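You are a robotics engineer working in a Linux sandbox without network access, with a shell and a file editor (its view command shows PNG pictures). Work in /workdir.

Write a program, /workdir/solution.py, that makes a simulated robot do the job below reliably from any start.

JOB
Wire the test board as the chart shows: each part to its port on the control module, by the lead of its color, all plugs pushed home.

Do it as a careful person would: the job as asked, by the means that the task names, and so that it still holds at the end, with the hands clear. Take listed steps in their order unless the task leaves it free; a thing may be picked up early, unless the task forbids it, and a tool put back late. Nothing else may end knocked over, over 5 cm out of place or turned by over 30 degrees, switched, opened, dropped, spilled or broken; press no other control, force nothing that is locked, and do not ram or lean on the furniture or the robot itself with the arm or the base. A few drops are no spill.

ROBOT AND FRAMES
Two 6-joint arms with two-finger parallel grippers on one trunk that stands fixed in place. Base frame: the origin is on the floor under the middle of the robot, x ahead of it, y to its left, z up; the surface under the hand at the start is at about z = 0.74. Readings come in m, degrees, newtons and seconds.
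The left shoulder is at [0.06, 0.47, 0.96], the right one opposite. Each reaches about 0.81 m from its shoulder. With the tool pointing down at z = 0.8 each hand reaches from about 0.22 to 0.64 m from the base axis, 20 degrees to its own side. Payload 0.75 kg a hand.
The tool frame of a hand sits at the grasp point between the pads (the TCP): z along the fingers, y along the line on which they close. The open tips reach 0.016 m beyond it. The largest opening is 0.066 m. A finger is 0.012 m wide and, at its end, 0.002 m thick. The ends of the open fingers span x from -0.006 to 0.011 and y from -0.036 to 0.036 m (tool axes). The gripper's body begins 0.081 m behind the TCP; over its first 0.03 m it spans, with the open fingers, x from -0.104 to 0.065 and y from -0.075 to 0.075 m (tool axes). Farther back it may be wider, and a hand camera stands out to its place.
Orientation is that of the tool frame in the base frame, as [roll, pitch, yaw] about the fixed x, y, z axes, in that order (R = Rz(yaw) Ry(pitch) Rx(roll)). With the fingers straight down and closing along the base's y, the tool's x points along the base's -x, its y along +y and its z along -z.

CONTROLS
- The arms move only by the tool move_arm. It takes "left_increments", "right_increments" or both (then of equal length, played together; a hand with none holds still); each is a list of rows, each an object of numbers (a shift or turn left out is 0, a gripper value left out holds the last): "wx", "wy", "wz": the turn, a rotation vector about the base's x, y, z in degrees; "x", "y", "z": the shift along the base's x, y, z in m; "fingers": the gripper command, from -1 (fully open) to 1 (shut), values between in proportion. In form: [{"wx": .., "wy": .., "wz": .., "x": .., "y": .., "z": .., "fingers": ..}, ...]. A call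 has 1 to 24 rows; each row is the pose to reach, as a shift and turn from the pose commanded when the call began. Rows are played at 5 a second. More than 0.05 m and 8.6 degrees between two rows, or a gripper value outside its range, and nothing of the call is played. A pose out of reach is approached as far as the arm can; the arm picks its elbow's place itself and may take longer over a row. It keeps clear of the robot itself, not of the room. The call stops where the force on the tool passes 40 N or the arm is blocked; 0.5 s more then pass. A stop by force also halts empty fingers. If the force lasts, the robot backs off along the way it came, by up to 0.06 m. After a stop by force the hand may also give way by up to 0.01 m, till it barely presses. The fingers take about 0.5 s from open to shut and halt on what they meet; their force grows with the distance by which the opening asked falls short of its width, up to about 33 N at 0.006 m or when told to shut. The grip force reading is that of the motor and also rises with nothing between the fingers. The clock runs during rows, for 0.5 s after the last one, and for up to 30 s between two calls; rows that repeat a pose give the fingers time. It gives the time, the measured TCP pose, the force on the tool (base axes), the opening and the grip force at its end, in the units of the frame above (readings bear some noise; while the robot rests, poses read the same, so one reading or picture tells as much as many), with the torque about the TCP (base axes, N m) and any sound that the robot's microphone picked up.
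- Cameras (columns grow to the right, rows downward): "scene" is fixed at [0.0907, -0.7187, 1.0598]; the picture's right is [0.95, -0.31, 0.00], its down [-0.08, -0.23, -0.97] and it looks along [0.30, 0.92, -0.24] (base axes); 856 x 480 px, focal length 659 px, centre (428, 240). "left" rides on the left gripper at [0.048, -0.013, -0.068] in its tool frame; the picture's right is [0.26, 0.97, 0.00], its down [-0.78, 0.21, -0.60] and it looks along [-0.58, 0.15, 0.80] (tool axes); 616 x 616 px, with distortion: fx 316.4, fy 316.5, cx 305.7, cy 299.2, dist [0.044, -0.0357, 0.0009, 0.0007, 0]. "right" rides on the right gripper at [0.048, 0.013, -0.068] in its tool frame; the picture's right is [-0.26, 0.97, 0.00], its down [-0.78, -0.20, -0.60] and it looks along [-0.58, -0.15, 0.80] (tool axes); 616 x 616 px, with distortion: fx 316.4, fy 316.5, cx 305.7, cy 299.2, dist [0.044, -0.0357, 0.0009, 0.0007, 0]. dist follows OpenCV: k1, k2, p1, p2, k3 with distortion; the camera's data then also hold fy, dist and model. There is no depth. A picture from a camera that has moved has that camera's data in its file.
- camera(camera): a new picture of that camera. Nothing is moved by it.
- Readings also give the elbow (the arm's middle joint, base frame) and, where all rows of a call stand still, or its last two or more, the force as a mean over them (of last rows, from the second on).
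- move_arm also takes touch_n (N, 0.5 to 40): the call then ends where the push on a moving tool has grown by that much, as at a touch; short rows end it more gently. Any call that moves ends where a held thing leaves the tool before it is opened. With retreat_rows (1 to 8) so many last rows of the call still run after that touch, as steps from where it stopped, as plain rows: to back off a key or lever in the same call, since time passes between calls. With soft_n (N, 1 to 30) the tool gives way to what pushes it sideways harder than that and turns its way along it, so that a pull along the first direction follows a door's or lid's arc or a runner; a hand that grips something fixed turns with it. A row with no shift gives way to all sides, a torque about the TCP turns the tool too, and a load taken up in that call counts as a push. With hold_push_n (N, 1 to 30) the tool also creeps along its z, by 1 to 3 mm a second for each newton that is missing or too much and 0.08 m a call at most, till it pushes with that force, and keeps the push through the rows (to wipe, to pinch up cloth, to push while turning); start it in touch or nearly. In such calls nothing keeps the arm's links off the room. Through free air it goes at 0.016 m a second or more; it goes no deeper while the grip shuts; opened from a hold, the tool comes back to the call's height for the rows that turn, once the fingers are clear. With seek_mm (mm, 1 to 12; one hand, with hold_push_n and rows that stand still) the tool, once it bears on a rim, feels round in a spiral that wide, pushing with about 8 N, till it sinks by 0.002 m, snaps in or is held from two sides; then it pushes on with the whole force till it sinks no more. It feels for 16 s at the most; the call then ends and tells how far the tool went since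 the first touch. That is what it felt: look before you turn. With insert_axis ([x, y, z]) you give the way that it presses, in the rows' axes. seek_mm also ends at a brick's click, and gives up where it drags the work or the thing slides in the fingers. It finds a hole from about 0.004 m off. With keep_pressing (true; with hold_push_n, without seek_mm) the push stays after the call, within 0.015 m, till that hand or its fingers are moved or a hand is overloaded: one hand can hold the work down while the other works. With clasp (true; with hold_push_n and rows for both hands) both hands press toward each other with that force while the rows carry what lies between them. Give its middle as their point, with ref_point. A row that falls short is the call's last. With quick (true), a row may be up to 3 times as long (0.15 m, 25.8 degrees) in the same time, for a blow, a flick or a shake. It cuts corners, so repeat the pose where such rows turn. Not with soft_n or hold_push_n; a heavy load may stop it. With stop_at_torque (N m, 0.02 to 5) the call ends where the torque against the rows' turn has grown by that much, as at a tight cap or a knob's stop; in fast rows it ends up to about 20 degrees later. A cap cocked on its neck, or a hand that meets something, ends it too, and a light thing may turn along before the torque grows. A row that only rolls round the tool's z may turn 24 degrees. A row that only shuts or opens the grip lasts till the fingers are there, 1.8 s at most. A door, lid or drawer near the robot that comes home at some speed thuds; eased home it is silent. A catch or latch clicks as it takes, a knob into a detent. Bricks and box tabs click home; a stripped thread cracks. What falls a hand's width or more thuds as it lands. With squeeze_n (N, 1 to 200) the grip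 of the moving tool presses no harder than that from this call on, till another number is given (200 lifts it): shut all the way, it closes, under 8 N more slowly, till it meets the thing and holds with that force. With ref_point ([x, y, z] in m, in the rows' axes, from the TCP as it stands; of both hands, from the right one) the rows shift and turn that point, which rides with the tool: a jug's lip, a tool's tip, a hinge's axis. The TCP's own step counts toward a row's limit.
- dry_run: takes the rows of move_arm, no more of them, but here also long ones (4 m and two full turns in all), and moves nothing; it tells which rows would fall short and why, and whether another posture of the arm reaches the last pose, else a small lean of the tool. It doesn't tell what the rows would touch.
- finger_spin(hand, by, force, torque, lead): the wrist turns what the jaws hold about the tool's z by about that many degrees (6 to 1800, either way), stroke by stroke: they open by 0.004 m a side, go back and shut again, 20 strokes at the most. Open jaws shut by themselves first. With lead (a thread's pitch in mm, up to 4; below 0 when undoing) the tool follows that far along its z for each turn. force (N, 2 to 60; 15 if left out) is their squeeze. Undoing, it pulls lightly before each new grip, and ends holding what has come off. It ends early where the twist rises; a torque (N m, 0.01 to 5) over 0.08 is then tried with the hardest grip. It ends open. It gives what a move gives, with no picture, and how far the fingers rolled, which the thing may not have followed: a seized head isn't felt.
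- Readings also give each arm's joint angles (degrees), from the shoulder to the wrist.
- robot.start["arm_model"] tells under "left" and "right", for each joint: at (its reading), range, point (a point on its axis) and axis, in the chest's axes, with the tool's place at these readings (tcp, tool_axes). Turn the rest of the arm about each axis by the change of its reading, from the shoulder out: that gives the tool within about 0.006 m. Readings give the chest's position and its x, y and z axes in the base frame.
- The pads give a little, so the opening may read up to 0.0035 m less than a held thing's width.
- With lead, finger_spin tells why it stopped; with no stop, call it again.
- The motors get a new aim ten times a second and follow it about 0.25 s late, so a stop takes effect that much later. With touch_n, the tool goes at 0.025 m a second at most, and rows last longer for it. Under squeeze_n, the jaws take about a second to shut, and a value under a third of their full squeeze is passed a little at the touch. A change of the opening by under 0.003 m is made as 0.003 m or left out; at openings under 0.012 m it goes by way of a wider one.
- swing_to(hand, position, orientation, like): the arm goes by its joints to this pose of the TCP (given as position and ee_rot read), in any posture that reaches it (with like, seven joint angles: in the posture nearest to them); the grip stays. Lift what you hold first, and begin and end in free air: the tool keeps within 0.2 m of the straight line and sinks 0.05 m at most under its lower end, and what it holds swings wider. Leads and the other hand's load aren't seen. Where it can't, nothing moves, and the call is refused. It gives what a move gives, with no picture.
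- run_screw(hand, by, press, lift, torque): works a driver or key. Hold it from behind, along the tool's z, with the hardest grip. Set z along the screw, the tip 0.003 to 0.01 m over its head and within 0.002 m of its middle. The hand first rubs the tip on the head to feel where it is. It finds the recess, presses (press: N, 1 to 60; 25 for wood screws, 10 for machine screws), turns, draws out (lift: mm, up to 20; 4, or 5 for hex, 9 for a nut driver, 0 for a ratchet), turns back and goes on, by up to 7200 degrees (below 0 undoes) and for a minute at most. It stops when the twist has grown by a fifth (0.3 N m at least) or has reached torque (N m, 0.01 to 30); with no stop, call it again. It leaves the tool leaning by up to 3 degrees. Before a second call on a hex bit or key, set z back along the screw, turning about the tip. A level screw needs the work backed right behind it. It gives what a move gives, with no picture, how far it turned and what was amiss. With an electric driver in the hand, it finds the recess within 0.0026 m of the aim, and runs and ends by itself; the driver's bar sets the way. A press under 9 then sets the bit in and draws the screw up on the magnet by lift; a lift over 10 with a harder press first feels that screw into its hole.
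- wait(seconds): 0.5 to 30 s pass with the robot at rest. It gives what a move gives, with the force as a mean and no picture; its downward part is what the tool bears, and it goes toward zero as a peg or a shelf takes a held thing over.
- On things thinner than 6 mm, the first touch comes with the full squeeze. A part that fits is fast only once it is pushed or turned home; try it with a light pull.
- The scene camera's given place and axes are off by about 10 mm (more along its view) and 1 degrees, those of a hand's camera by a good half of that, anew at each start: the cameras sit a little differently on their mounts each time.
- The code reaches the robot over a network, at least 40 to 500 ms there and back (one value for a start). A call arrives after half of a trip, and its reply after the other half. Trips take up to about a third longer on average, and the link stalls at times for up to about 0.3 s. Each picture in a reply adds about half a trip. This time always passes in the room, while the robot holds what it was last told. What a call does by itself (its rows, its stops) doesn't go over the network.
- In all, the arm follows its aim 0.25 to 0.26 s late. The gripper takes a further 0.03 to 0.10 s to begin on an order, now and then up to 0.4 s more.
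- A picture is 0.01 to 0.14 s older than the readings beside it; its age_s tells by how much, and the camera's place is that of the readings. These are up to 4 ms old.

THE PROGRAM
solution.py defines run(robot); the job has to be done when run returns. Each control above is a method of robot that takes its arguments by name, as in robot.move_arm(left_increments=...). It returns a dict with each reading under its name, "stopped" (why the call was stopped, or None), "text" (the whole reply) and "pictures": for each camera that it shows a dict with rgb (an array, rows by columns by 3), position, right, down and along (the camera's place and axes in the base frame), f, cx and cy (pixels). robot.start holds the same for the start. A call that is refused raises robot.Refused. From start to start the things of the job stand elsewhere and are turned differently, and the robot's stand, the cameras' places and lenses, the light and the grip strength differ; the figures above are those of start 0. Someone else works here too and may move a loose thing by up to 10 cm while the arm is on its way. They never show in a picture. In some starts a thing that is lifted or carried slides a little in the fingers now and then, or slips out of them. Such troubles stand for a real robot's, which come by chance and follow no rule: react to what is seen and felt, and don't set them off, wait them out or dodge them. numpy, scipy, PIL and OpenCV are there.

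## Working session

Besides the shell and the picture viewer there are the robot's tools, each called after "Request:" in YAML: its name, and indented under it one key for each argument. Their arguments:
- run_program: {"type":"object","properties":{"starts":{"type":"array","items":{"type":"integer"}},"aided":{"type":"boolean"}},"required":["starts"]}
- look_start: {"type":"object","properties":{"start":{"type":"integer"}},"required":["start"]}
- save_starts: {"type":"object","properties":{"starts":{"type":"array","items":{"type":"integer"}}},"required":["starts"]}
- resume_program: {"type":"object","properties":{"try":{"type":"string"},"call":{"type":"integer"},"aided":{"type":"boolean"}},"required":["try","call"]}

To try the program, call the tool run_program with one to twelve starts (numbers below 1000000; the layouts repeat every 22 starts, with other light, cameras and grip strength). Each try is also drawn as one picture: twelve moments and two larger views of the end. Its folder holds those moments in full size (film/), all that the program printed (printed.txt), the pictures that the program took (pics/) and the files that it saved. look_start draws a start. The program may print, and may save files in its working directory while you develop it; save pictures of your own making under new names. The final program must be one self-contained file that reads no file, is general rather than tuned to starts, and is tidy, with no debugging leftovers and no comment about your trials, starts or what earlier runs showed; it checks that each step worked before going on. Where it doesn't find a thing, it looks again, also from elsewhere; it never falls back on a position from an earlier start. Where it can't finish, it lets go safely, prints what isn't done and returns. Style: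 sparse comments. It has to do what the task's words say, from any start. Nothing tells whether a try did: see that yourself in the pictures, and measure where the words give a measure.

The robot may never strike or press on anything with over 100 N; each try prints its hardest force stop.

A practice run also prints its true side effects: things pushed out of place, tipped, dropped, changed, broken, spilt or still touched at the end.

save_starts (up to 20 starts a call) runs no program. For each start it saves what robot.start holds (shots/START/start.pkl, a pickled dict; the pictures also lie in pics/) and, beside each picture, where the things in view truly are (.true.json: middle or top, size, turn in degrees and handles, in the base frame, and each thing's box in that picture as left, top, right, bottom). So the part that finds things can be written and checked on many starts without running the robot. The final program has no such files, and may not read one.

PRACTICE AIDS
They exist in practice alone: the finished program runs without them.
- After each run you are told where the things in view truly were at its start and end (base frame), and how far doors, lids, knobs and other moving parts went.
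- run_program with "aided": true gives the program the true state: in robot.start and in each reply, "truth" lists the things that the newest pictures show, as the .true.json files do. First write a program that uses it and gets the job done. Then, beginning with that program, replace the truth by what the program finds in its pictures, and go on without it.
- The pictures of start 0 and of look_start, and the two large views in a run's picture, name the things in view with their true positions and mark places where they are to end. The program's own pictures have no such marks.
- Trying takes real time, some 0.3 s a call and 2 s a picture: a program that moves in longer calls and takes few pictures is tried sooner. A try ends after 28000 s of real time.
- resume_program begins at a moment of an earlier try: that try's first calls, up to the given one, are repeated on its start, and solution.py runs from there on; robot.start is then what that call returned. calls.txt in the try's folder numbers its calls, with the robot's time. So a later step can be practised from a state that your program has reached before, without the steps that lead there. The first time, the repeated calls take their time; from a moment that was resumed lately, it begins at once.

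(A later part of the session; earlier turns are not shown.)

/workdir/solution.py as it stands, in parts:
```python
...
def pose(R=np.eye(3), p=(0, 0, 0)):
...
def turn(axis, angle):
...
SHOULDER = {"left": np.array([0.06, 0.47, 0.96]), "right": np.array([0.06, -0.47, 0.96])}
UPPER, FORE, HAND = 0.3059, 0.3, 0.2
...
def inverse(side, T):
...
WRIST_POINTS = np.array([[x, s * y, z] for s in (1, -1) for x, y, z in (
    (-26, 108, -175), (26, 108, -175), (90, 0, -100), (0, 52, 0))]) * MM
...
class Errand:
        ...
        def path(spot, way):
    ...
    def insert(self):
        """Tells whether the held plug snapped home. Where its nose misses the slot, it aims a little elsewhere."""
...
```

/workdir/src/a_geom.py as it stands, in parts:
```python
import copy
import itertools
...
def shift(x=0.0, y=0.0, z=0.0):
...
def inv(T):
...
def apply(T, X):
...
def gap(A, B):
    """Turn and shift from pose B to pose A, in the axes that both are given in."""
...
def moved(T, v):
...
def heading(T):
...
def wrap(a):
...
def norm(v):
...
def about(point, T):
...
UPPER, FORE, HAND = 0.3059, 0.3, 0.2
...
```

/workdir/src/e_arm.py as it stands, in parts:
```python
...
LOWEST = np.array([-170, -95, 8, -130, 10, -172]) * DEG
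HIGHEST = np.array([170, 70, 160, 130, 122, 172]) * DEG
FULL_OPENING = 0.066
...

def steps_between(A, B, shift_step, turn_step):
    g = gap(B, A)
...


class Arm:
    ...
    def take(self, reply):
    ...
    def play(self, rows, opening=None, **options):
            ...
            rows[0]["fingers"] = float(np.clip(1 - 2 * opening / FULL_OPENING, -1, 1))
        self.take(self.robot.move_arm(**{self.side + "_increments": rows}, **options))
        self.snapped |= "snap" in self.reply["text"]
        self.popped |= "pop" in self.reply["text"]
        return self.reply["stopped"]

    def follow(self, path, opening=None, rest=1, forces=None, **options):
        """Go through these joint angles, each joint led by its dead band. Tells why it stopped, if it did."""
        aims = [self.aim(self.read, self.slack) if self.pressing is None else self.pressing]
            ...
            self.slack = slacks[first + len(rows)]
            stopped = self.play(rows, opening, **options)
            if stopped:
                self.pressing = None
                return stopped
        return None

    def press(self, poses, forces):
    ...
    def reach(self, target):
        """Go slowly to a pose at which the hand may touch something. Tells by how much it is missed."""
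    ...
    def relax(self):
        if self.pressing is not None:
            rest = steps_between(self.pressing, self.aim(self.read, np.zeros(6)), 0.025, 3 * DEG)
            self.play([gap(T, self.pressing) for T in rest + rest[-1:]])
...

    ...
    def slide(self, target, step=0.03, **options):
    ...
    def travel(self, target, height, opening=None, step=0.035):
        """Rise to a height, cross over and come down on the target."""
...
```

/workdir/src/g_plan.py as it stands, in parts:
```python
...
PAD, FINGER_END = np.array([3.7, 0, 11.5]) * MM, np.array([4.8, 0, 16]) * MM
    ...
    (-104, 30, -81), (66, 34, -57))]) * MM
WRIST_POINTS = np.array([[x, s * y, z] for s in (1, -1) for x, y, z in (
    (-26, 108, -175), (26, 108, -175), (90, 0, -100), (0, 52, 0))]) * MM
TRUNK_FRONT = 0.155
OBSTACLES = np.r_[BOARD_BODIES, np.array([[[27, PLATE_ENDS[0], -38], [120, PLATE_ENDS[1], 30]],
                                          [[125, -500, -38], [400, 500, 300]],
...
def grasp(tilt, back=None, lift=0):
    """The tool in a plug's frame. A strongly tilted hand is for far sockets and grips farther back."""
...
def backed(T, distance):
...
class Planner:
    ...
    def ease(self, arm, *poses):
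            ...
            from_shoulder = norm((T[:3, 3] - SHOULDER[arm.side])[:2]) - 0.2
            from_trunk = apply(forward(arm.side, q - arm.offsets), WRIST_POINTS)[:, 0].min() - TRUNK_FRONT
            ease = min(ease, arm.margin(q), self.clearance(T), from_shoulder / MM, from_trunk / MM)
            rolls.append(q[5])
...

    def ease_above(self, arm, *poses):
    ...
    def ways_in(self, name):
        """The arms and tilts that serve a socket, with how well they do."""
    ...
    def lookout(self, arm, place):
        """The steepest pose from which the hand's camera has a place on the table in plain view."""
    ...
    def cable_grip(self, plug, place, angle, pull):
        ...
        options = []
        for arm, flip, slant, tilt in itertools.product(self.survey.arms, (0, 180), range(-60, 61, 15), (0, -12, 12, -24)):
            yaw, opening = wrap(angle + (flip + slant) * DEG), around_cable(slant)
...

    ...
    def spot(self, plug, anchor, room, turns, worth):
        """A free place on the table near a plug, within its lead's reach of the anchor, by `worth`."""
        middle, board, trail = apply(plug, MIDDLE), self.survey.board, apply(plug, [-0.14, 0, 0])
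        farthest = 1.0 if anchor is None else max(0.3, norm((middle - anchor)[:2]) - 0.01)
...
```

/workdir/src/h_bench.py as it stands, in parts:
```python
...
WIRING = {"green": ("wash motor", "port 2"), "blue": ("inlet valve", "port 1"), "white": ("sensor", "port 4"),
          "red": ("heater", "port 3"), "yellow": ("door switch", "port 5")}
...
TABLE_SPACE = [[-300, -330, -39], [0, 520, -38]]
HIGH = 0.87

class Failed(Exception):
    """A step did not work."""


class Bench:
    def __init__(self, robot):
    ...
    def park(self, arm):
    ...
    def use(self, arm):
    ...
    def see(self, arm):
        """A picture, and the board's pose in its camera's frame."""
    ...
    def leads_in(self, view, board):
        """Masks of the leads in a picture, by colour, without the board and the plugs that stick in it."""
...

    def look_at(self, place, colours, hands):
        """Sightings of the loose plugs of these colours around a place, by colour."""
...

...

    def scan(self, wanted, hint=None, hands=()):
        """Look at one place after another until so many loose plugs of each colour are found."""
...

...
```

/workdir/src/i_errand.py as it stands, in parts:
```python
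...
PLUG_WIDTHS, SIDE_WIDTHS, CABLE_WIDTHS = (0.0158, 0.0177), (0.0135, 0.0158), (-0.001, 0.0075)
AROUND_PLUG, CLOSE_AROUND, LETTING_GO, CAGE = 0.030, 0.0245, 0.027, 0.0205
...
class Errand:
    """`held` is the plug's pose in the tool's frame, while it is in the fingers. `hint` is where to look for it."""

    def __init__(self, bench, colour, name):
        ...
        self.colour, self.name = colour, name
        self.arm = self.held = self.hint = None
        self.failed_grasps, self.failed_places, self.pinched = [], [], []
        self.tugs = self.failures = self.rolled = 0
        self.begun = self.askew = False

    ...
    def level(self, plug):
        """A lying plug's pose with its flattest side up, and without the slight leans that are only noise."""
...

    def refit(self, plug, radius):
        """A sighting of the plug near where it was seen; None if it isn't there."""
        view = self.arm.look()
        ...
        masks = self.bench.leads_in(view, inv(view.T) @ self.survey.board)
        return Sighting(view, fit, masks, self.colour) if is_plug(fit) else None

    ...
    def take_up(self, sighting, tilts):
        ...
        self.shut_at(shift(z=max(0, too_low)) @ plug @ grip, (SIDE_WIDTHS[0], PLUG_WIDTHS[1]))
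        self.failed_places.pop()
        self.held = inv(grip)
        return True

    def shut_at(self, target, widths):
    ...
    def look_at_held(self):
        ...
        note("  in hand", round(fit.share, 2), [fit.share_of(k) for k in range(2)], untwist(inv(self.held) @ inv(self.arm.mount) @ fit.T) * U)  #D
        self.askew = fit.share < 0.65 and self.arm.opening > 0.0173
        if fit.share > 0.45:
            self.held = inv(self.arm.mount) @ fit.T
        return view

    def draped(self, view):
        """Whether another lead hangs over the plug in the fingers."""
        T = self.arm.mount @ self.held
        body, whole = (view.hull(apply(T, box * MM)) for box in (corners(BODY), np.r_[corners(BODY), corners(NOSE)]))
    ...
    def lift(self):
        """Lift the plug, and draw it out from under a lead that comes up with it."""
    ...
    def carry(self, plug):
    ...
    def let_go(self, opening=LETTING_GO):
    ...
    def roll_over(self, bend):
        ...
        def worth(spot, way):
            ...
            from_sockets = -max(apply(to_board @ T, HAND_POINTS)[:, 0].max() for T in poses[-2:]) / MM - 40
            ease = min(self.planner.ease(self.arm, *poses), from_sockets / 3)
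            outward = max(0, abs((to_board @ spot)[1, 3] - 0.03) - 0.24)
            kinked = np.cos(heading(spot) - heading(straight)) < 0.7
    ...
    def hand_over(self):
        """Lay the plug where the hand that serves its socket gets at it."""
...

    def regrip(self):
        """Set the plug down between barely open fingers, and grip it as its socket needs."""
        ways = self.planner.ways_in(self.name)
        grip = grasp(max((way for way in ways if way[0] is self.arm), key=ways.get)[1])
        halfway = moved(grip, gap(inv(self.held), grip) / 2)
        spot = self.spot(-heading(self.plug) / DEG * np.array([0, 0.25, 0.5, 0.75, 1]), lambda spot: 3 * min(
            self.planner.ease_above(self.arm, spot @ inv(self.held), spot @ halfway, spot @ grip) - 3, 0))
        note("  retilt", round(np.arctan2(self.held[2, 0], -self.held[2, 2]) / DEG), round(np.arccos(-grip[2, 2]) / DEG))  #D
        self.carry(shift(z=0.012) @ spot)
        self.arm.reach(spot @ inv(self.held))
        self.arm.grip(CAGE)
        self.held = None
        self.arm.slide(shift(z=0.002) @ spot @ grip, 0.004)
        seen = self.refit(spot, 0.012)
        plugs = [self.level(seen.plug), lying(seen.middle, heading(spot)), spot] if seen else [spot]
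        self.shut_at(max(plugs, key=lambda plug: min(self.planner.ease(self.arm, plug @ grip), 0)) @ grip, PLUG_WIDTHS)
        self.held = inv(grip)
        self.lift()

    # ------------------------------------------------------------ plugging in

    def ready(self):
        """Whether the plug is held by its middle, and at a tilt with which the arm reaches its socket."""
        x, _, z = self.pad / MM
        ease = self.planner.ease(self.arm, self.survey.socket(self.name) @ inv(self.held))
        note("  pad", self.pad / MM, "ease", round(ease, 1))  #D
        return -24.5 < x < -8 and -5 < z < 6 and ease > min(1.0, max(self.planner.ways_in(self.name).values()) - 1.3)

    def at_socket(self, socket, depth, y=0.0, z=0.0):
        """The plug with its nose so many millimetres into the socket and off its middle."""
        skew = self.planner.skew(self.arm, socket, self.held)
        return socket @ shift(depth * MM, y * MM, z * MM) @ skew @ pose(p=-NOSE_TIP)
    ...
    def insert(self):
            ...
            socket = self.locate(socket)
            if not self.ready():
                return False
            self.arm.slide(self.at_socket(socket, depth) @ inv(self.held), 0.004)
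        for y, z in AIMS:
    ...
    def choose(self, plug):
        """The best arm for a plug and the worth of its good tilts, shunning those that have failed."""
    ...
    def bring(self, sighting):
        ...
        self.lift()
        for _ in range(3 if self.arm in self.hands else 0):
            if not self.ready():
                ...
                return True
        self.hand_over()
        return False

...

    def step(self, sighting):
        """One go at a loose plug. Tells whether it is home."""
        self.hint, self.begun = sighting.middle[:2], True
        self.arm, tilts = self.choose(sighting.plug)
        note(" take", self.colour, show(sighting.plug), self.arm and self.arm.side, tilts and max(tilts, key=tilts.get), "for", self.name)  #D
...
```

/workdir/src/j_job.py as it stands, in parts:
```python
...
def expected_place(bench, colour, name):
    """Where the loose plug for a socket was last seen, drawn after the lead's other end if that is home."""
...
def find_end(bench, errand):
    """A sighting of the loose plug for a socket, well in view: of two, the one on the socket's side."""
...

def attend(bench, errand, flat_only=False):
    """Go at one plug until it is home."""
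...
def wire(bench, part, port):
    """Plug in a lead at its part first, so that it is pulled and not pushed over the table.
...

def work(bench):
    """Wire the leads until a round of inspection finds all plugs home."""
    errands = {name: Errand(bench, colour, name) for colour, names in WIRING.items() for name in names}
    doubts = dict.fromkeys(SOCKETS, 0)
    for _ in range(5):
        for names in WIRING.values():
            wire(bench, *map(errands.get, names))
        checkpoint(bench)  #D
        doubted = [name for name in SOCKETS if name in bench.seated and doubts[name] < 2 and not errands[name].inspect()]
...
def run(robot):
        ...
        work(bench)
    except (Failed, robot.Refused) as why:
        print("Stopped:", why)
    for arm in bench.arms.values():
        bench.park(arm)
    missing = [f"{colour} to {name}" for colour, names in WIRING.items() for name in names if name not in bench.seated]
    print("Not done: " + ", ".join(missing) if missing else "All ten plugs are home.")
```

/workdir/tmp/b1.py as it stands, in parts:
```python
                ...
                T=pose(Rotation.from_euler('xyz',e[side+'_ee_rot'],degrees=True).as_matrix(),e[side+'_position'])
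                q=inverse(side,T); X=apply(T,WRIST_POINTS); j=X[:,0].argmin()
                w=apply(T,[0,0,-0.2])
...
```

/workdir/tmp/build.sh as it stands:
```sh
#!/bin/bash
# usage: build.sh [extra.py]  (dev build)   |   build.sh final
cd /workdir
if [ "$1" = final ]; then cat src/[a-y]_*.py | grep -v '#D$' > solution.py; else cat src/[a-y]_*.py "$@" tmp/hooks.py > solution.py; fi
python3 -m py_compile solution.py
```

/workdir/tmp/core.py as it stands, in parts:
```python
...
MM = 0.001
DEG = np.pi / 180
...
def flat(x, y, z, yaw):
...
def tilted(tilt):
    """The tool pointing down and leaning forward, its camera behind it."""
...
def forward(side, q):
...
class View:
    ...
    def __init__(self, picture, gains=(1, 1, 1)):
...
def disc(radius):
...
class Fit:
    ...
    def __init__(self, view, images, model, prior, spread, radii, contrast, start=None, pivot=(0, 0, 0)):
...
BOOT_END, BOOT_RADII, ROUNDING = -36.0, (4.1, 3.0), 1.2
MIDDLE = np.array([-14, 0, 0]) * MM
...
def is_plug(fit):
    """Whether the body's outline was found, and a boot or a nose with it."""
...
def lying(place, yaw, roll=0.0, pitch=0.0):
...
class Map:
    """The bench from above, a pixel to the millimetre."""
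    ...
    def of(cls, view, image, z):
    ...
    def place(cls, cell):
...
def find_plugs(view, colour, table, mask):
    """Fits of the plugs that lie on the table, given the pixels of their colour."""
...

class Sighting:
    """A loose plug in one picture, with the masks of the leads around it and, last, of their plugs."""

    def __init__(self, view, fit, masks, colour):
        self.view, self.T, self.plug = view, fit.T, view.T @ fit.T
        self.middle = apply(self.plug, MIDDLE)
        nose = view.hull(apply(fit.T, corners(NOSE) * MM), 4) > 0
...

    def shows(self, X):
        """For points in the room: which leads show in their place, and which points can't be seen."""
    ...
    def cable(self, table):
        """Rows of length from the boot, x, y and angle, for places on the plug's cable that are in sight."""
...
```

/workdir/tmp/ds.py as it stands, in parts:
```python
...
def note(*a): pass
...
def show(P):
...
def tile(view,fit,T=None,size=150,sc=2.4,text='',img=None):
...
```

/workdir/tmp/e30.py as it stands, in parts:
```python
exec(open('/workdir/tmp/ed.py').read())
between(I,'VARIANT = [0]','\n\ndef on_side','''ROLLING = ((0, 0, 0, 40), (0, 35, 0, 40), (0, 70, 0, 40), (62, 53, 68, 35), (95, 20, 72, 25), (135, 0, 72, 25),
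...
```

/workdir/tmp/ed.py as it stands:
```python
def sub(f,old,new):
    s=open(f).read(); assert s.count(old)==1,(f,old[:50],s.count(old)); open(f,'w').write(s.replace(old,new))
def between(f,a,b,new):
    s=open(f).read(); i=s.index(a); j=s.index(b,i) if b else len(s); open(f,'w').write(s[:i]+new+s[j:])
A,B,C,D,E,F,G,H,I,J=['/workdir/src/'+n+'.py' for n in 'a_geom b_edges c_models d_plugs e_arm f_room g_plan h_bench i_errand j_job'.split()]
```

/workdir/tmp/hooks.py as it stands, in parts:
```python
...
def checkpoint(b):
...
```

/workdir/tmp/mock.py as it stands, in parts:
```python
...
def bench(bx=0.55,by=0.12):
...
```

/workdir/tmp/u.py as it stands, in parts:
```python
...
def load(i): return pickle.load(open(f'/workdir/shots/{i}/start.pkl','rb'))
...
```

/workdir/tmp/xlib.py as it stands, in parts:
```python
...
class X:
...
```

```bash
cd /workdir; grep -n "def forward" -A22 src/a_geom.py; cat > tmp/b2.py <<'EOF'
import sys,glob,pickle,re,collections; sys.path.insert(0,'/workdir')
from solution import *
D=[]; C=collections.Counter()
for f in glob.glob('/workdir/runs/024_*/dry.pkl'):
    for side,poses,text in pickle.load(open(f,'rb')):
        m=re.search(r"\(row (\d+): ([^;]*); short by ([\d.]+) m and ([\d.]+)",text)
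        if not m: C['none']+=1; continue
        k=int(m[1]); C[(m[2][:30],k>8)]+=1
        if k>8 and 'body' in m[2]:
            T=shift(min(0.02,float(m[3])))@poses[k-1]; D.append((side,T,float(m[3]),float(m[4])))
print(C); pickle.dump(D,open('/workdir/tmp/body.pkl','wb'))
print(np.histogram([d[2] for d in D],bins=np.arange(0,.031,.003))[0],np.histogram([d[3] for d in D],bins=[0,.5,2,5,90])[0])
r=np.array([apply(T,WRIST_POINTS)[:,0].min() for s,T,a,b in D])*1e3
print(np.percentile(r,[0,5,25,50,75,90,95,100]).round())
EOF
python3 tmp/b2.py
```

```text
95:def forward(side, q):
96-    return (pose(p=SHOULDER[side]) @ turn("z", q[0]) @ turn("y", q[1]) @ shift(z=UPPER)
97-            @ turn("y", q[2] - np.pi / 2) @ shift(FORE) @ turn("x", q[3]) @ turn("y", q[4])
98-            @ turn("x", q[5]) @ shift(HAND) @ turn("y", np.pi / 2))
99-
100-
101-def inverse(side, T):
102-    d = T[:3, 3] - HAND * T[:3, 2] - SHOULDER[side]
103-    reach = np.clip(norm(d), 0.05, UPPER + FORE - 1e-5)
104-    lean = np.arctan2(np.hypot(d[0], d[1]), d[2]) - np.arccos(
105-        (UPPER ** 2 + reach ** 2 - FORE ** 2) / (2 * UPPER * reach))
106-    bend = np.arccos((reach ** 2 - UPPER ** 2 - FORE ** 2) / (2 * UPPER * FORE))
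107-    yaw = np.arctan2(d[1], d[0])
108-    M = inv(turn("z", yaw) @ turn("y", lean + bend - np.pi / 2)) @ T @ turn("y", -np.pi / 2)
109-    roll, pitch = np.arctan2(M[1, 0], -M[2, 0]), np.arccos(np.clip(M[0, 0], -1, 1))
110-    N = inv(turn("x", roll) @ turn("y", pitch)) @ M
111-    return np.array([yaw, lean, bend, roll, pitch, np.arctan2(N[2, 1], N[1, 1])])
112-
113-
114-def jacobian(side, q):
115-    T = forward(side, q)
116-    return np.array([gap(forward(side, q + 1e-5 * e), T) / 1e-5 for e in np.eye(6)]).T
117-
Counter({("the arm would meet the robot's", True): 711, ('joint 6 at its end (1 is at th', False): 54, ('joint 6 at its end (1 is at th', True): 9, ('joint 4 at its end (1 is at th', False): 3, ('joint 2 at its end (1 is at th', False): 2, ("the arm can't take that pose f", False): 1})
[  0  67 118  79 117 161  70  94   5   0] [710   1   0   0]
[ 94. 116. 139. 148. 158. 174. 182. 238.]
```

```bash
cd /workdir; cat > tmp/b3.py <<'EOF'
import sys,pickle; sys.path.insert(0,'/workdir')
from solution import *
from scipy.optimize import least_squares
D=pickle.load(open('/workdir/tmp/body.pkl','rb'))
T=np.array([d[1] for d in D]); sg=np.array([1 if d[0]=='left' else -1 for d in D]); Q=np.array([inverse(d[0],d[1]) for d in D])
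W=T[:,:3,3]-0.2*T[:,:3,2]
E=np.array([(pose(p=SHOULDER[d[0]])@turn('z',q[0])@turn('y',q[1])@shift(z=UPPER))[:3,3] for d,q in zip(D,Q)])
def feats(p):
    P=p.reshape(-1,4); out=[]
    for x,y,z,c in P:
        for s in (1,-1): out.append((T[:,0,:3]@np.array([x,s*y,z]))+T[:,0,3]*1e3-c)
    return np.array(out)
rng=np.random.default_rng(0); best=None
base=np.array([[-26,108,-175,150],[26,108,-175,150],[90,0,-100,150],[0,52,0,150],[0,0,-200,150],[-104,30,-100,150],[0,70,-90,150]],float)
for k in range(12):
    p0=(base+rng.normal(0,12,base.shape)*(k>0)).ravel()
    r=least_squares(lambda p:np.r_[feats(p).min(0),0.02*(p-base.ravel())],p0,loss='soft_l1',f_scale=2)
    if best is None or r.cost<best.cost: best=r
print(best.x.reshape(-1,4).round()); F=feats(best.x); res=F.min(0); print(np.bincount(F.argmin(0)//2)); print(np.percentile(res,[0,1,5,25,50,75,90,95,99,100]).round())
for i in np.argsort(-res)[:25:2]: print(round(res[i]),D[i][0],'tcp',(T[i,:3,3]*1e3).round(),'wr',(W[i]*1e3).round(),'elb',(E[i]*1e3).round())
print()
for i in np.argsort(res)[:12:2]: print(round(res[i]),F[:,i].argmin()//2,D[i][0],'tcp',(T[i,:3,3]*1e3).round(),'wr',(W[i]*1e3).round(),'elb',(E[i]*1e3).round())
EOF
python3 tmp/b3.py
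```

```text
[[ -15.   60.  -91.  192.]
 [  42.  111. -129.  124.]
 [ 132.   20. -114.  103.]
 [   4.   10.    6.  189.]
 [  -7.   -0. -204.  163.]
 [-289.  133. -271.  -67.]
 [  12.   62.  -89.  191.]]
[221  13 107  43  11  57 259]
[-46. -40. -17.  -2.   0.   2.   4.   7.  21.  51.]
51 left tcp [256. 291. 780.] wr [295. 440. 907.] elb [ 245.  447. 1203.]
38 right tcp [248. -95. 780.] wr [ 303. -256.  886.] elb [ 228. -322. 1169.]
33 right tcp [ 258. -238.  780.] wr [ 285. -364.  933.] elb [ 206. -401. 1220.]
25 left tcp [264. 413. 754.] wr [269. 409. 954.] elb [ 180.  435. 1239.]
19 left tcp [286. 339. 780.] wr [261. 229. 945.] elb [ 172.  335. 1211.]
17 right tcp [258. -61. 780.] wr [ 272. -182.  938.] elb [ 178. -310. 1193.]
14 right tcp [ 284. -155.  751.] wr [ 240. -216.  936.] elb [ 165. -322. 1207.]
13 left tcp [291. 420. 752.] wr [250. 461. 943.] elb [ 190.  464. 1237.]
12 left tcp [318.  58. 752.] wr [267.  44. 945.] elb [ 168.  248. 1141.]
12 right tcp [ 293. -208.  780.] wr [ 219. -309.  937.] elb [ 165. -363. 1227.]
10 right tcp [ 208. -209.  780.] wr [ 271. -350.  907.] elb [ 223. -377. 1202.]
10 right tcp [287. -67. 780.] wr [ 253. -153.  958.] elb [ 160. -306. 1198.]
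10 left tcp [204. 273. 780.] wr [313. 411. 875.] elb [ 274.  420. 1173.]

-46 5 right tcp [247.  21. 780.] wr [213. -75. 952.] elb [ 139. -265. 1172.]
-44 5 right tcp [ 217. -149.  780.] wr [209. -98. 973.] elb [ 133. -287. 1194.]
-42 6 right tcp [ 220. -105.  780.] wr [201. -66. 975.] elb [ 129. -272. 1182.]
-40 5 left tcp [228. 173. 754.] wr [215. 167. 953.] elb [ 142.  309. 1207.]
-40 5 right tcp [ 220. -177.  780.] wr [ 213. -262.  961.] elb [ 140. -361. 1234.]
-34 6 right tcp [217.  18. 780.] wr [221. -44. 970.] elb [ 140. -257. 1165.]
```

```bash
cd /workdir; cat >> tmp/b3.py <<'EOF'
print('---- constrained')
base=np.array([[0,61,-90,191],[0,0,6,189],[0,0,-204,163],[80,20,-100,155],[0,80,-130,160],[-80,20,-100,155]],float); best=None
lo=np.tile([-200,-200,-300,150],len(base)); hi=np.tile([200,200,50,230],len(base))
for k in range(12):
    p0=np.clip((base+rng.normal(0,12,base.shape)*(k>0)).ravel(),lo+.1,hi-.1)
    r=least_squares(lambda p:np.r_[feats(p).min(0),0.02*(p-base.ravel())],p0,loss='soft_l1',f_scale=2,bounds=(lo,hi))
    if best is None or r.cost<best.cost: best=r
print(best.x.reshape(-1,4).round()); F=feats(best.x); res=F.min(0); print(np.bincount(F.argmin(0)//2))
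pin=T[:,2,3]<0.77
old=np.array([apply(t,WRIST_POINTS)[:,0].min() for t in T])*1e3-155
for m in (pin,~pin): print(m.sum(),np.percentile(res[m],[0,1,5,25,50,75,90,95,99,100]).round(),np.percentile(old[m],[0,1,5,25,50,75,90,95,99,100]).round())
# pinch table
for side,y in (('right',-.06),('left',.06),('left',.25)):
  print(side,y)
  for tilt in (0,12,24,36):
    row=[]
    for yaw in range(-90,91,15):
        T=(flat(.213,y,.738,yaw*DEG)@tilted(tilt*DEG)@pose(p=-FINGER_END))[None]; q=inverse(side,T[0])
        row.append('%4d%s'%(feats(best.x).min(),' ' if min((q-LOWEST).min(),(HIGHEST-q).min())>0 else '*'))
    print(tilt,''.join(row))
EOF
python3 tmp/b3.py | sed -n '/----/,$p'
```

```text
---- constrained
[[ -15.   58.  -91.  195.]
 [   4.  -10.    9.  187.]
 [   6.   -0. -209.  150.]
 [  86.    8. -103.  150.]
 [  12.   64.  -90.  189.]
 [-111.   23. -171.  150.]]
[198  40   4 116 271  82]
520 [-53. -24.  -7.  -2.   0.   2.   4.   7.  14.  19.] [-44. -38. -29. -15.  -7.   1.  15.  24.  51.  65.]
191 [-51. -42. -30. -13.  -2.   1.   5.  12.  30.  37.] [-61. -57. -47. -31.  -6.  11.  25.  38.  71.  83.]
right -0.06
0  -39  -39  -35  -26  -14  -17  -18  -17  -14  -26  -35  -39  -39 
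12  -39  -45  -46  -42  -33  -39  -41  -39  -33  -42  -46  -45  -39 
24  -39  -50  -56  -56  -51  -57  -59  -57  -51  -56  -56* -50* -39 
36  -39* -55  -65  -69  -67  -70  -72  -70  -67  -69  -65* -55* -39 
left 0.06
0  -39  -39  -35  -26  -14  -17  -18  -17  -14  -26  -35  -39  -39 
12  -39  -45  -46  -42  -33  -39  -41  -39  -33  -42  -46  -45  -39 
24  -39  -50* -56* -56  -51  -57  -59  -57  -51  -56  -56  -50  -39 
36  -39  -55* -65* -69  -67  -70  -72  -70  -67  -69  -65  -55  -39*
left 0.25
0  -39  -39  -35  -26  -14  -17  -18  -17  -14  -26  -35  -39  -39 
12  -39  -45* -46* -42* -33  -39  -41  -39  -33  -42  -46  -45  -39 
24  -39  -50* -56* -56* -51  -57  -59  -57  -51  -56  -56  -50  -39 
36  -39* -55* -65* -69* -67* -70* -72  -70  -67  -69  -65  -55  -39 
```

```bash
cd /workdir; sed -i 's/for tilt in (0,12,24,36)/for tilt in (0,-12,-24,-36)/; s/^for k in range(12):/for k in range(4):/' tmp/b3.py; python3 tmp/b3.py | sed -n '/----/,$p' | tail -24; grep -h "^ tug" runs/01[67]_*/trace.txt runs/02[02]_*/trace.txt | grep "\[2[0-3]" | cut -c1-130
```

```text
[[ -15.  -58.  -91.  195.]
 [   4.   11.   10.  187.]
 [   6.    1. -208.  150.]
 [  86.    7. -102.  150.]
 [  12.   63.  -90.  190.]
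 [-111.   23. -171.  150.]]
[197  39   4 115 273  83]
520 [-53. -24.  -6.  -2.   0.   2.   4.   7.  14.  19.] [-44. -38. -29. -15.  -7.   1.  15.  24.  51.  65.]
191 [-51. -42. -30. -13.  -1.   1.   5.  12.  30.  37.] [-61. -57. -47. -31.  -6.  11.  25.  38.  71.  83.]
right -0.06
0  -39  -39  -35  -26  -14  -17  -18  -17  -14  -26  -35  -39  -39 
-12  -39  -33  -24  -11    4    7    7    7    4  -11  -24  -33  -39 
-24  -39  -28  -13    4   22   27   30   27   22    4  -13  -28  -39 
-36  -39  -23   -3   18   25   28   31   28   25*  18*  -3* -23* -39*
left 0.06
0  -39  -39  -35  -26  -14  -17  -18  -17  -14  -26  -35  -39  -39 
-12  -39  -33  -24  -11    4    7    7    7    4  -11  -24  -33  -39 
-24  -39  -28  -13    4   22   27   30   27   22    4  -13  -28  -39 
-36  -39* -23*  -3*  18*  25*  28   31   28   25   18   -3  -23  -39 
left 0.25
0  -39  -39  -35  -26  -14  -17  -18  -17  -14  -26  -35  -39  -39 
-12  -39  -33  -24  -11    4    7    7    7    4  -11  -24  -33  -39 
-24  -39  -28  -13    4   22   27   30   27   22    4  -13  -28  -39 
-36  -39  -23   -3   18   25   28   31   28   25   18   -3  -23  -39 
 tug yellow (201 216 745 | r2 p0 h105) left [230. 140. 737.] yaw -39 tilt 12 slant 15 [110.   0.   0.]
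 tug red (213 177 743 | r0 p-1 h111) left [227. 142. 734.] yaw -51 tilt 12 slant 15 [75.2 27.4  0. ]
 tug yellow (211 -106 746 | r-1 p-1 h-92) right [213. -69. 736.] yaw -47 tilt 24 slant 45 [80.  0.  0.]
 tug yellow (222 -108 748 | r-1 p-6 h-88) right [221. -71. 736.] yaw -58 tilt 24 slant 30 [80.  0.  0.]
 tug yellow (227 -107 745 | r-1 p1 h-87) right [225. -70. 736.] yaw -57 tilt 24 slant 30 [60.  0.  0.]
 tug yellow (229 -83 743 | r0 p-0 h-93) left [231. -46. 734.] yaw 57 tilt 12 opening 0.024 [60.  0.  0.]
 tug yellow (209 18 744 | r-1 p-1 h-94) left [212.  54. 736.] yaw 56 tilt 24 opening 0.024 [80.  0.  0.]
 tug yellow (212 -108 745 | r-0 p-0 h-91) right [214. -57. 738.] yaw -55 tilt 24 opening 0.024 [80.  0.  0.]
 tug yellow (225 295 746 | r0 p-1 h88) left [224. 249. 738.] yaw -58 tilt 24 opening 0.024 [80.  0.  0.]
 tug yellow (210 18 744 | r0 p0 h-93) left [213.  53. 737.] yaw 59 tilt 24 opening 0.024 [80.  0.  0.]
 tug yellow (210 17 745 | r-0 p-0 h-93) left [213.  82. 737.] yaw 59 tilt 24 opening 0.024 [110.   0.   0.]
 tug yellow (210 17 745 | r-0 p-0 h-93) left [212. 105. 737.] yaw -55 tilt 24 opening 0.024 [103.4  37.6   0. ]
```

```bash
cd /workdir; cat > tmp/e31.py <<'EOF'
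exec(open('/workdir/tmp/ed.py').read())
between(G,'WRIST_POINTS =','OBSTACLES','''HAND_SPHERES = np.array([[x, s * y, z, radius] for s in (1, -1) for x, y, z, radius in (
    (4, 11, 10, 37), (-15, 58, -91, 45), (12, 63, -90, 40), (86, 7, -102, 0), (-111, 23, -171, 0), (0, 0, -205, 12))]) * MM
TRUNK_FRONT = 0.154
''')
sub(G,'''            from_trunk = apply(forward(arm.side, q - arm.offsets), WRIST_POINTS)[:, 0].min() - TRUNK_FRONT
''','''            spheres = apply(forward(arm.side, q - arm.offsets), HAND_SPHERES[:, :3])
            from_trunk = np.min(spheres[:, 0] - HAND_SPHERES[:, 3]) - TRUNK_FRONT
''')
sub(G,'(0, -12, 12, -24))','(0, -12, 12, -24, -33))')
EOF
python3 tmp/e31.py; tmp/build.sh; sed -i "s/X=apply(T,WRIST_POINTS); j=X\[:,0\].argmin()/X=apply(T,HAND_SPHERES[:,:3]); X[:,0]-=HAND_SPHERES[:,3]+TRUNK_FRONT; j=X[:,0].argmin()/" tmp/b1.py; python3 tmp/b1.py | awk '{print $1,$2,$7,$8,$9,$10,$11,$12,$13}' | paste - - | cut -c1-150
```

```text
020_start14 276 '0.002', '5.0') min 5 [ 23. -58.	020_start14 277 '0.02', '0.0') min 5 [ 31. -53.
020_start14 861 '0.002', '3.0') min 5 [ 5. 83.	020_start14 862 '0.016', '0.0') min 5 [ 12. 82.
020_start14 891 '0.001', '4.0') min 5 [ 1. 31.	020_start14 892 '0.018', '0.0') min 5 [ 6. 34.
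020_start16 510 '0.003', '7.0') min 5 [ 19. 38.	020_start16 511 '0.015', '0.0') min 5 [ 27. 37.
020_start43 301 '0.01', '0.0') min 4 [-27. 105. 871.]	020_start43 302 '0.005', '0.0') min 4 [-27. 105. 871.]
021_start17 66 '0.002', '4.0') min 4 [ 13. 88.	021_start17 100 '0.003', '2.0') min 4 [-16. 408. 777.]
021_start17 102 '0.012', '2.0') min 4 [-16. 410. 779.]	021_start17 105 '0.011', '0.0') min 10 [-21. 427. 839.]
021_start3 142 '0.013', '0.0') min 5 [ 40. -57.	021_start3 334 '0.004', '7.0') min 4 [ 22. -73.
021_start5 494 '0.001', '4.0') min 10 [ 17. 65.	021_start5 495 '0.005', '5.0') min 10 [ 17. 65.
022_start27 293 '0.005', '0.0') min 8 [ -5. -128.	022_start36 309 '0.002', '4.0') min 5 [ -9. 152.
022_start36 310 '0.003', '6.0') min 5 [ -9. 152.	022_start36 311 '0.015', '6.0') min 5 [ -9. 152.
022_start36 314 '0.013', '0.0') min 4 [-13. 229. 839.]	022_start36 327 '0.001', '8.0') min 4 [ 9. 201.
022_start36 364 '0.006', '8.0') min 5 [-15. 184. 865.]	022_start36 365 '0.004', '6.0') min 5 [-15. 184. 865.]
022_start36 366 '0.012', '6.0') min 5 [-15. 184. 865.]	022_start38 310 '0.007', '0.0') min 2 [ -2. 118.
022_start38 319 '0.006', '0.0') min 2 [ -1. 146.	
```

```bash
cd /workdir; cat > tmp/b4.py <<'EOF'
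import glob,pickle,re
for d in sorted(glob.glob('/workdir/runs/02[02]_*')):
    L=pickle.load(open(d+'/log.pkl','rb')); ctx={}; last=''
    for l in open(d+'/trace.txt'):
        m=re.match(r'\s+\[call (\d+)',l)
        if m: ctx[int(m[1])]=last
        elif l.split(): last=l.split()[0]
    for i,(n,k,e) in enumerate(L):
        if n=='move_arm' and 'out of reach' in e['text'] and 'body' not in e['text']:
            rows=len(k.get('left_increments',k.get('right_increments'))); t=[x for x in e['text'].split('\n') if 'out of reach' in x][0]
            if ctx.get(i+1)!='roll': print(d[14:],i+1,ctx.get(i+1),rows,t[t.index('can:')+4:][:130], [kk for kk in e if 'reach' in kk][:0])
EOF
python3 tmp/b4.py | head -30
```

```text
022_start36 358 place 4  row 3 (row 3: the arm can't take that pose from this posture; short by 0.005 m and 2.0 degrees) []
```

```bash
cd /workdir; cat > tmp/e32.py <<'EOF'
exec(open('/workdir/tmp/ed.py').read())
# motion layer
sub(H,'''class Failed(Exception):
    """A step did not work."""


''','')
sub(E,'''def steps_between(''','''class Failed(Exception):
    """A step did not work."""


def steps_between(''')
sub(E,'''        self.take(self.robot.move_arm(**{self.side + "_increments": rows}, **options))
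''','''        try:
            self.take(self.robot.move_arm(**{self.side + "_increments": rows}, **options))
        except self.robot.Refused as why:
            self.pressing = None
            raise Failed(str(why)) from why
''')
sub(E,'''        return self.reply["stopped"]
''','''        last_row_short = f"{len(rows)} (row" in self.reply["text"]
        return self.reply["stopped"] or last_row_short
''')
sub(E,'Tells why it stopped, if it did.','Tells whether it was stopped.')
sub(E,'''            stopped = self.play(rows, opening, **options)
            if stopped:
                self.pressing = None
                return stopped
        return None
''','''            if self.play(rows, opening, **options):
                self.pressing = None
                return True
        return False
''')
sub(E,'np.zeros(6)), 0.025, 3 * DEG)','np.zeros(6)), 0.025, 3 * DEG)[:20]')
# sightings
sub(D,'''    def __init__(self, view, fit, masks, colour):
        self.view, self.T, self.plug = view, fit.T, view.T @ fit.T
''','''    def __init__(self, view, T, masks, colour):
        self.view, self.T, self.plug = view, T, view.T @ T
''')
s=open(D).read(); i=s.index('class Sighting'); j=s.index('    def shows'); s=s[:i]+s[i:j].replace('fit.T','T')+s[j:]; open(D,'w').write(s)
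between(H,'    def look_at(','    def scan(','''    def watch(self, place, hands):
        """A picture of a place on the table and the masks of the leads in it; None if no camera gets there."""
        def cost(arm):
            return (lookouts[arm][1] + 12 * (arm.side in self.parked) + 12 * (arm not in hands)
                    + 80 * abs(place[1] - SHOULDER[arm.side][1]))

        lookouts = {arm: self.planner.lookout(arm, place) for arm in self.arms.values()}
        arm = min(lookouts, key=cost)
        if lookouts[arm][0] is None:
            return None, None
        self.use(arm)
        arm.travel(lookouts[arm][0], HIGH, FULL_OPENING)
        view, board = self.see(arm)
        table, masks = self.survey.table, self.leads_in(view, board)
        visible = Map.of(view, (view.blocked == 0).astype(np.uint8), table) > 0
        for colour, mask in masks.items():
            self.clutter[colour][visible] = Map.of(view, mask.astype(np.uint8), table + 0.005)[visible] > 0
        note(" look", arm.side, (np.array(place) / MM).round(), lookouts[arm][1])  #D
        return view, masks

    def look_at(self, place, colours, hands):
        """Sightings of the loose plugs of these colours around a place, by colour."""
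        view, masks = self.watch(place, hands)
        if view is None:
            return {}
        found = {colour: [Sighting(view, fit.T, masks, colour)
                          for fit in find_plugs(view, colour, self.survey.table, masks[colour])
                          if norm((apply(view.T @ fit.T, MIDDLE) - view.T[:3, 3])[:2]) < 0.25] for colour in colours}
        note("   sees", {c: [show(s.plug) for s in p] for c, p in found.items() if p})  #D
        return found

    def loose_end(self, colour, hands):
        """For a plug that is hidden or hangs over the table's edge: a sighting at the far end of what shows of its cable."""
        anchor, table = self.anchor(colour), self.survey.table
        cells = np.argwhere(self.clutter[colour])
        if anchor is None or not len(cells):
            return None
        places = np.c_[Map.place(cells), np.full(len(cells), table + 0.005)]
        pieces = cv2.connectedComponents(cv2.dilate(np.uint8(self.clutter[colour]), disc(10)))[1][tuple(cells.T)]
        X, (low, high) = apply(inv(self.survey.board), places)[:, :2] / MM, np.array(TABLE_SPACE)[:, :2]
        places = places[(pieces == np.bincount(pieces).argmax()) & np.all((low < X) & (X < high), 1)]
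        if len(places) < 200:
            return None
        end = places[np.linalg.norm(places - anchor, axis=1).argmax()]
        x, y, _ = end - places[np.linalg.norm(places - end, axis=1) < 0.04].mean(0)
        plug = flat(*end, np.arctan2(y, x)) @ shift(-BOOT_END * MM)
        view, masks = self.watch(apply(plug, [-0.08, 0, 0])[:2], hands)
        note("  loose end", show(plug), len(places))  #D
        return view and Sighting(view, inv(view.T) @ plug, masks, colour)

''')
# errand
sub(I,'''        self.arm = self.held = self.hint = None
''','''        self.arm = self.held = self.hint = self.rest = None
''')
sub(I,'self.tugs = self.failures = self.rolled = 0','self.tugs = self.failures = self.rolled = self.doubted_grips = 0')
sub(I,'''"""`held` is the plug's pose in the tool's frame, while it is in the fingers. `hint` is where to look for it."""''',
'''"""`held` is the plug's pose in the tool's frame, while it is in the fingers, and `rest` where it last lay.

    `hint` is where to look for it.
    """''')
sub(I,'''    def refit(self, plug, radius):
        """A sighting of the plug near where it was seen; None if it isn't there."""''','''    def refit(self, plug, radius, good=is_plug):
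        """A sighting of the plug near where it was seen; None if it isn't there."""''')
sub(I,'return Sighting(view, fit, masks, self.colour) if is_plug(fit) else None','return Sighting(view, fit.T, masks, self.colour) if good(fit) else None')
sub(I,'''        self.failed_places.pop()
        self.held = inv(grip)
''','''        self.failed_places.pop()
        self.held, self.rest = inv(grip), plug
''')
sub(I,'''        self.askew = fit.share < 0.65 and self.arm.opening > 0.0173
        if fit.share > 0.45:
            self.held = inv(self.arm.mount) @ fit.T
''','''        held = inv(self.arm.mount) @ fit.T
        plausible = norm(apply(inv(held), PAD) - self.pad) < 0.005 and norm(gap(held, self.held)[:3]) < 10 * DEG
        if fit.share > (0.45 if plausible else 0.6):
            self.held = held
        self.askew = fit.share < (0.65 if self.arm.opening > 0.0173 else 0.45 if plausible else 0.6)
''')
between(I,'    def regrip(','    # ------------------------------------------------------------ plugging in','''    def regrip(self):
        """Set the plug down between barely open fingers, and grip it as its socket needs. Tells whether it did.

        Its cable is first bent a little too far, so that the plug doesn't spring away.
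        """
        ways = self.planner.ways_in(self.name)
        grip = grasp(max((way for way in ways if way[0] is self.arm), key=ways.get)[1])
        halfway = moved(grip, gap(inv(self.held), grip) / 2)
        spot = self.spot(-heading(self.plug) / DEG * np.array([0, 0.25, 0.5, 0.75, 1]), lambda spot: 3 * min(
            self.planner.ease_above(self.arm, spot @ inv(self.held), spot @ halfway, spot @ grip) - 3, 0))
        x, y, _ = apply(spot, MIDDLE) - apply(self.rest, TRAIL)
        beyond = np.clip(1.5 * wrap(heading(spot) - np.arctan2(y, x)), -28 * DEG, 28 * DEG)
        bent = [shift(z=0.012) @ spot @ about(MIDDLE, turn("z", share * beyond)) for share in (1, 0.5, 0)]
        note("  retilt", round(np.arctan2(self.held[2, 0], -self.held[2, 2]) / DEG), round(np.arccos(-grip[2, 2]) / DEG), round(beyond / DEG), [self.planner.ease(self.arm, plug @ inv(self.held), spot @ inv(self.held)) > 0 for plug in bent].count(False))  #D
        self.carry(max(bent, key=lambda plug: self.planner.ease(self.arm, plug @ inv(self.held), spot @ inv(self.held)) > 0))
        self.arm.reach(spot @ inv(self.held))
        self.arm.grip(CAGE)
        self.held = None
        self.arm.slide(shift(z=0.002) @ spot @ grip, 0.004)
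        seen = self.refit(spot, 0.012, lambda fit: fit.share > 0.7 and fit.count > 20)
        plugs = [self.level(seen.plug), lying(seen.middle, heading(spot))] if seen else []
        plugs = [plug for plug in plugs if self.planner.ease(self.arm, plug @ grip) > -1]
        if not plugs:
            self.let_go()
            return False
        self.shut_at(plugs[0] @ grip, PLUG_WIDTHS)
        self.held, self.rest = inv(grip), plugs[0]
        self.lift()
        return True

''')
sub(G,'''trail = apply(plug, MIDDLE), self.survey.board, apply(plug, [-0.14, 0, 0])''','''trail = apply(plug, MIDDLE), self.survey.board, apply(plug, TRAIL)''')
sub(G,'TRUNK_FRONT =','TRAIL = np.array([-0.14, 0, 0])  # About here, behind a plug that is moved, its cable stays put.\nTRUNK_FRONT =')
sub(I,'''    def ready(self):''','''    def ready(self, enough=1.0):''')
sub(I,'ease > min(1.0, max(','ease > min(enough, max(')
sub(I,'''            if not self.ready():
                return False
            self.arm.slide(self.at''','''            if not self.ready(0):
                return False
            self.arm.slide(self.at''')
between(I,'''        for _ in range(3 if self.arm in self.hands else 0):''','''        self.hand_over()
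        return False''','''        for _ in range(4 if self.arm in self.hands else 0):
            self.doubted_grips += self.askew
            if self.askew and self.doubted_grips % 3:
                break
            if not self.ready():
                if not self.regrip():
                    return False
            elif self.insert():
                self.let_go()
                return True
''')
sub(I,'''            ease = min(self.planner.ease(self.arm, *poses), from_sockets / 3)
''','''            from_trunk = min(backed(T, HAND)[0, 3] for T in poses) / MM - 205
            ease = min(self.planner.ease(self.arm, *poses), from_sockets / 3, from_trunk / 3)
''')
sub(I,'''    def step(self, sighting):
        """One go at a loose plug. Tells whether it is home."""''','''    def step(self, sighting, seen=True):
        """One go at a loose plug, or at its cable if the plug isn't seen. Tells whether it is home."""''')
sub(I,'self.arm, tilts = self.choose(sighting.plug)','self.arm, tilts = self.choose(sighting.plug) if seen else (None, {})')
between(J,'def attend(','def work(','''def attend(bench, errand):
    """Go at one plug until it is home."""
    if not errand.begun:
        errand.hint = expected_place(bench, errand.colour, errand.name)
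    unseen = 0
    for _ in range(10):
        if errand.name in bench.seated or unseen == 3:
            return
        checkpoint(bench)  #D
        seen = find_end(bench, errand)
        sighting = seen or bench.loose_end(errand.colour, errand.hands)
        unseen += seen is None
        if sighting is None:
            return
        if errand.step(sighting, seen is not None):
            bench.seated[errand.name] = errand.colour
            note("SEATED", errand.colour, errand.name, round(errand.arm.reply["t"]))  #D


''')
sub(J,'''    """Wire the leads until a round of inspection finds all plugs home."""''','''    """Wire the leads until a round of inspection finds all plugs home.

    Each goes into its part first, so that it is pulled and not pushed over the table.
    """''')
sub(J,'''        for names in WIRING.values():
            wire(bench, *map(errands.get, names))
''','''        for errand in errands.values():
            attend(bench, errand)
''')
sub(J,'''    except (Failed, robot.Refused) as why:
        print("Stopped:", why)
    for arm in bench.arms.values():
        bench.park(arm)
''','''    except (Failed, robot.Refused) as why:
        print("Stopped:", why)
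    for arm in bench.arms.values():
        with contextlib.suppress(Failed):
            bench.park(arm)
''')
sub(A,'import copy','import contextlib\nimport copy')
EOF
python3 tmp/e32.py; tmp/build.sh; head -20 src/a_geom.py; cat tmp/mkstate.py; grep -n "stopped" src/*.py
```

```text
import contextlib
import copy
import itertools

import cv2
import numpy as np
from scipy.ndimage import gaussian_filter1d, map_coordinates
from scipy.optimize import least_squares
from scipy.spatial.transform import Rotation

MM = 0.001
DEG = np.pi / 180
TABLE = 0.74


# ---------------------------------------------------------------- poses

def pose(R=np.eye(3), p=(0, 0, 0)):
    T = np.eye(4)
    T[:3, :3], T[:3, 3] = R, p
# mkstate.py RUN:CALL ... -> tmp/state.py with restore(robot) from the last checkpoint up to that call
import sys,pickle,base64
out={}
for a in sys.argv[1:]:
    run,call=a.split(':')
    S=pickle.load(open(f'/workdir/runs/{run}/states.pkl','rb')); k=max(c for c in S if c<=int(call))
    L=pickle.load(open(f'/workdir/runs/{run}/log.pkl','rb')); e=[e for n,kw,e in L[:k] if 'left_position' in e][-1]
    print(run,'checkpoint',k,e['t']); out[tuple(e['left_position']+e['right_position'])]=base64.b64encode(S[k])
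open('/workdir/tmp/state.py','w').write('_S=%r\n'%out+'''
def restore(robot):
    import zlib,base64
    here=np.r_[robot.start['left_position'],robot.start['right_position']]
    S=_pk.loads(zlib.decompress(base64.b64decode(_S[min(_S,key=lambda k:norm(here-k))])))
    robot.start=dict(robot.start,pictures={s:dict(rgb=np.zeros((4,4,3)),f=1,cx=0,cy=0,right=[1,0,0],down=[0,1,0],along=[0,0,1],position=[0,0,0]) for s in ('left','right')})
    b=Bench(robot); b.survey.state=np.array(S['state']); b.survey.cov=np.array(S['cov']); b.seated=S['seated']; b.parked=S['parked']
    b.last_seen={c:[np.array(P) for P in v] for c,v in S['last_seen'].items()}
    b.clutter={c:np.unpackbits(np.frombuffer(m,np.uint8)).reshape(Map.SIZE)>0 for c,m in S['clutter'].items()}
    for i,(s,a) in enumerate(b.arms.items()):
        for k,v in S['arms'][s].items(): setattr(a,k,np.array(v))
        a.offsets=b.survey.state[6*i:6*i+6]
    return b
def run(robot):
    bench=restore(robot); work(bench)
    for arm in bench.arms.values(): bench.park(arm)
    print(bench.seated)
''')
src/e_arm.py:71:        return self.reply["stopped"] or last_row_short
src/e_arm.py:74:        """Go through these joint angles, each joint led by its dead band. Tells whether it was stopped."""
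src/i_errand.py:185:        stopped = self.arm.travel(plug @ inv(self.held), self.survey.table + 0.085, step=0.022)
src/i_errand.py:188:        if stopped:
src/i_errand.py:327:        stopped = self.arm.press([self.at_socket(socket, *place) @ inv(self.held) for place in places],
src/i_errand.py:330:        return stopped
```

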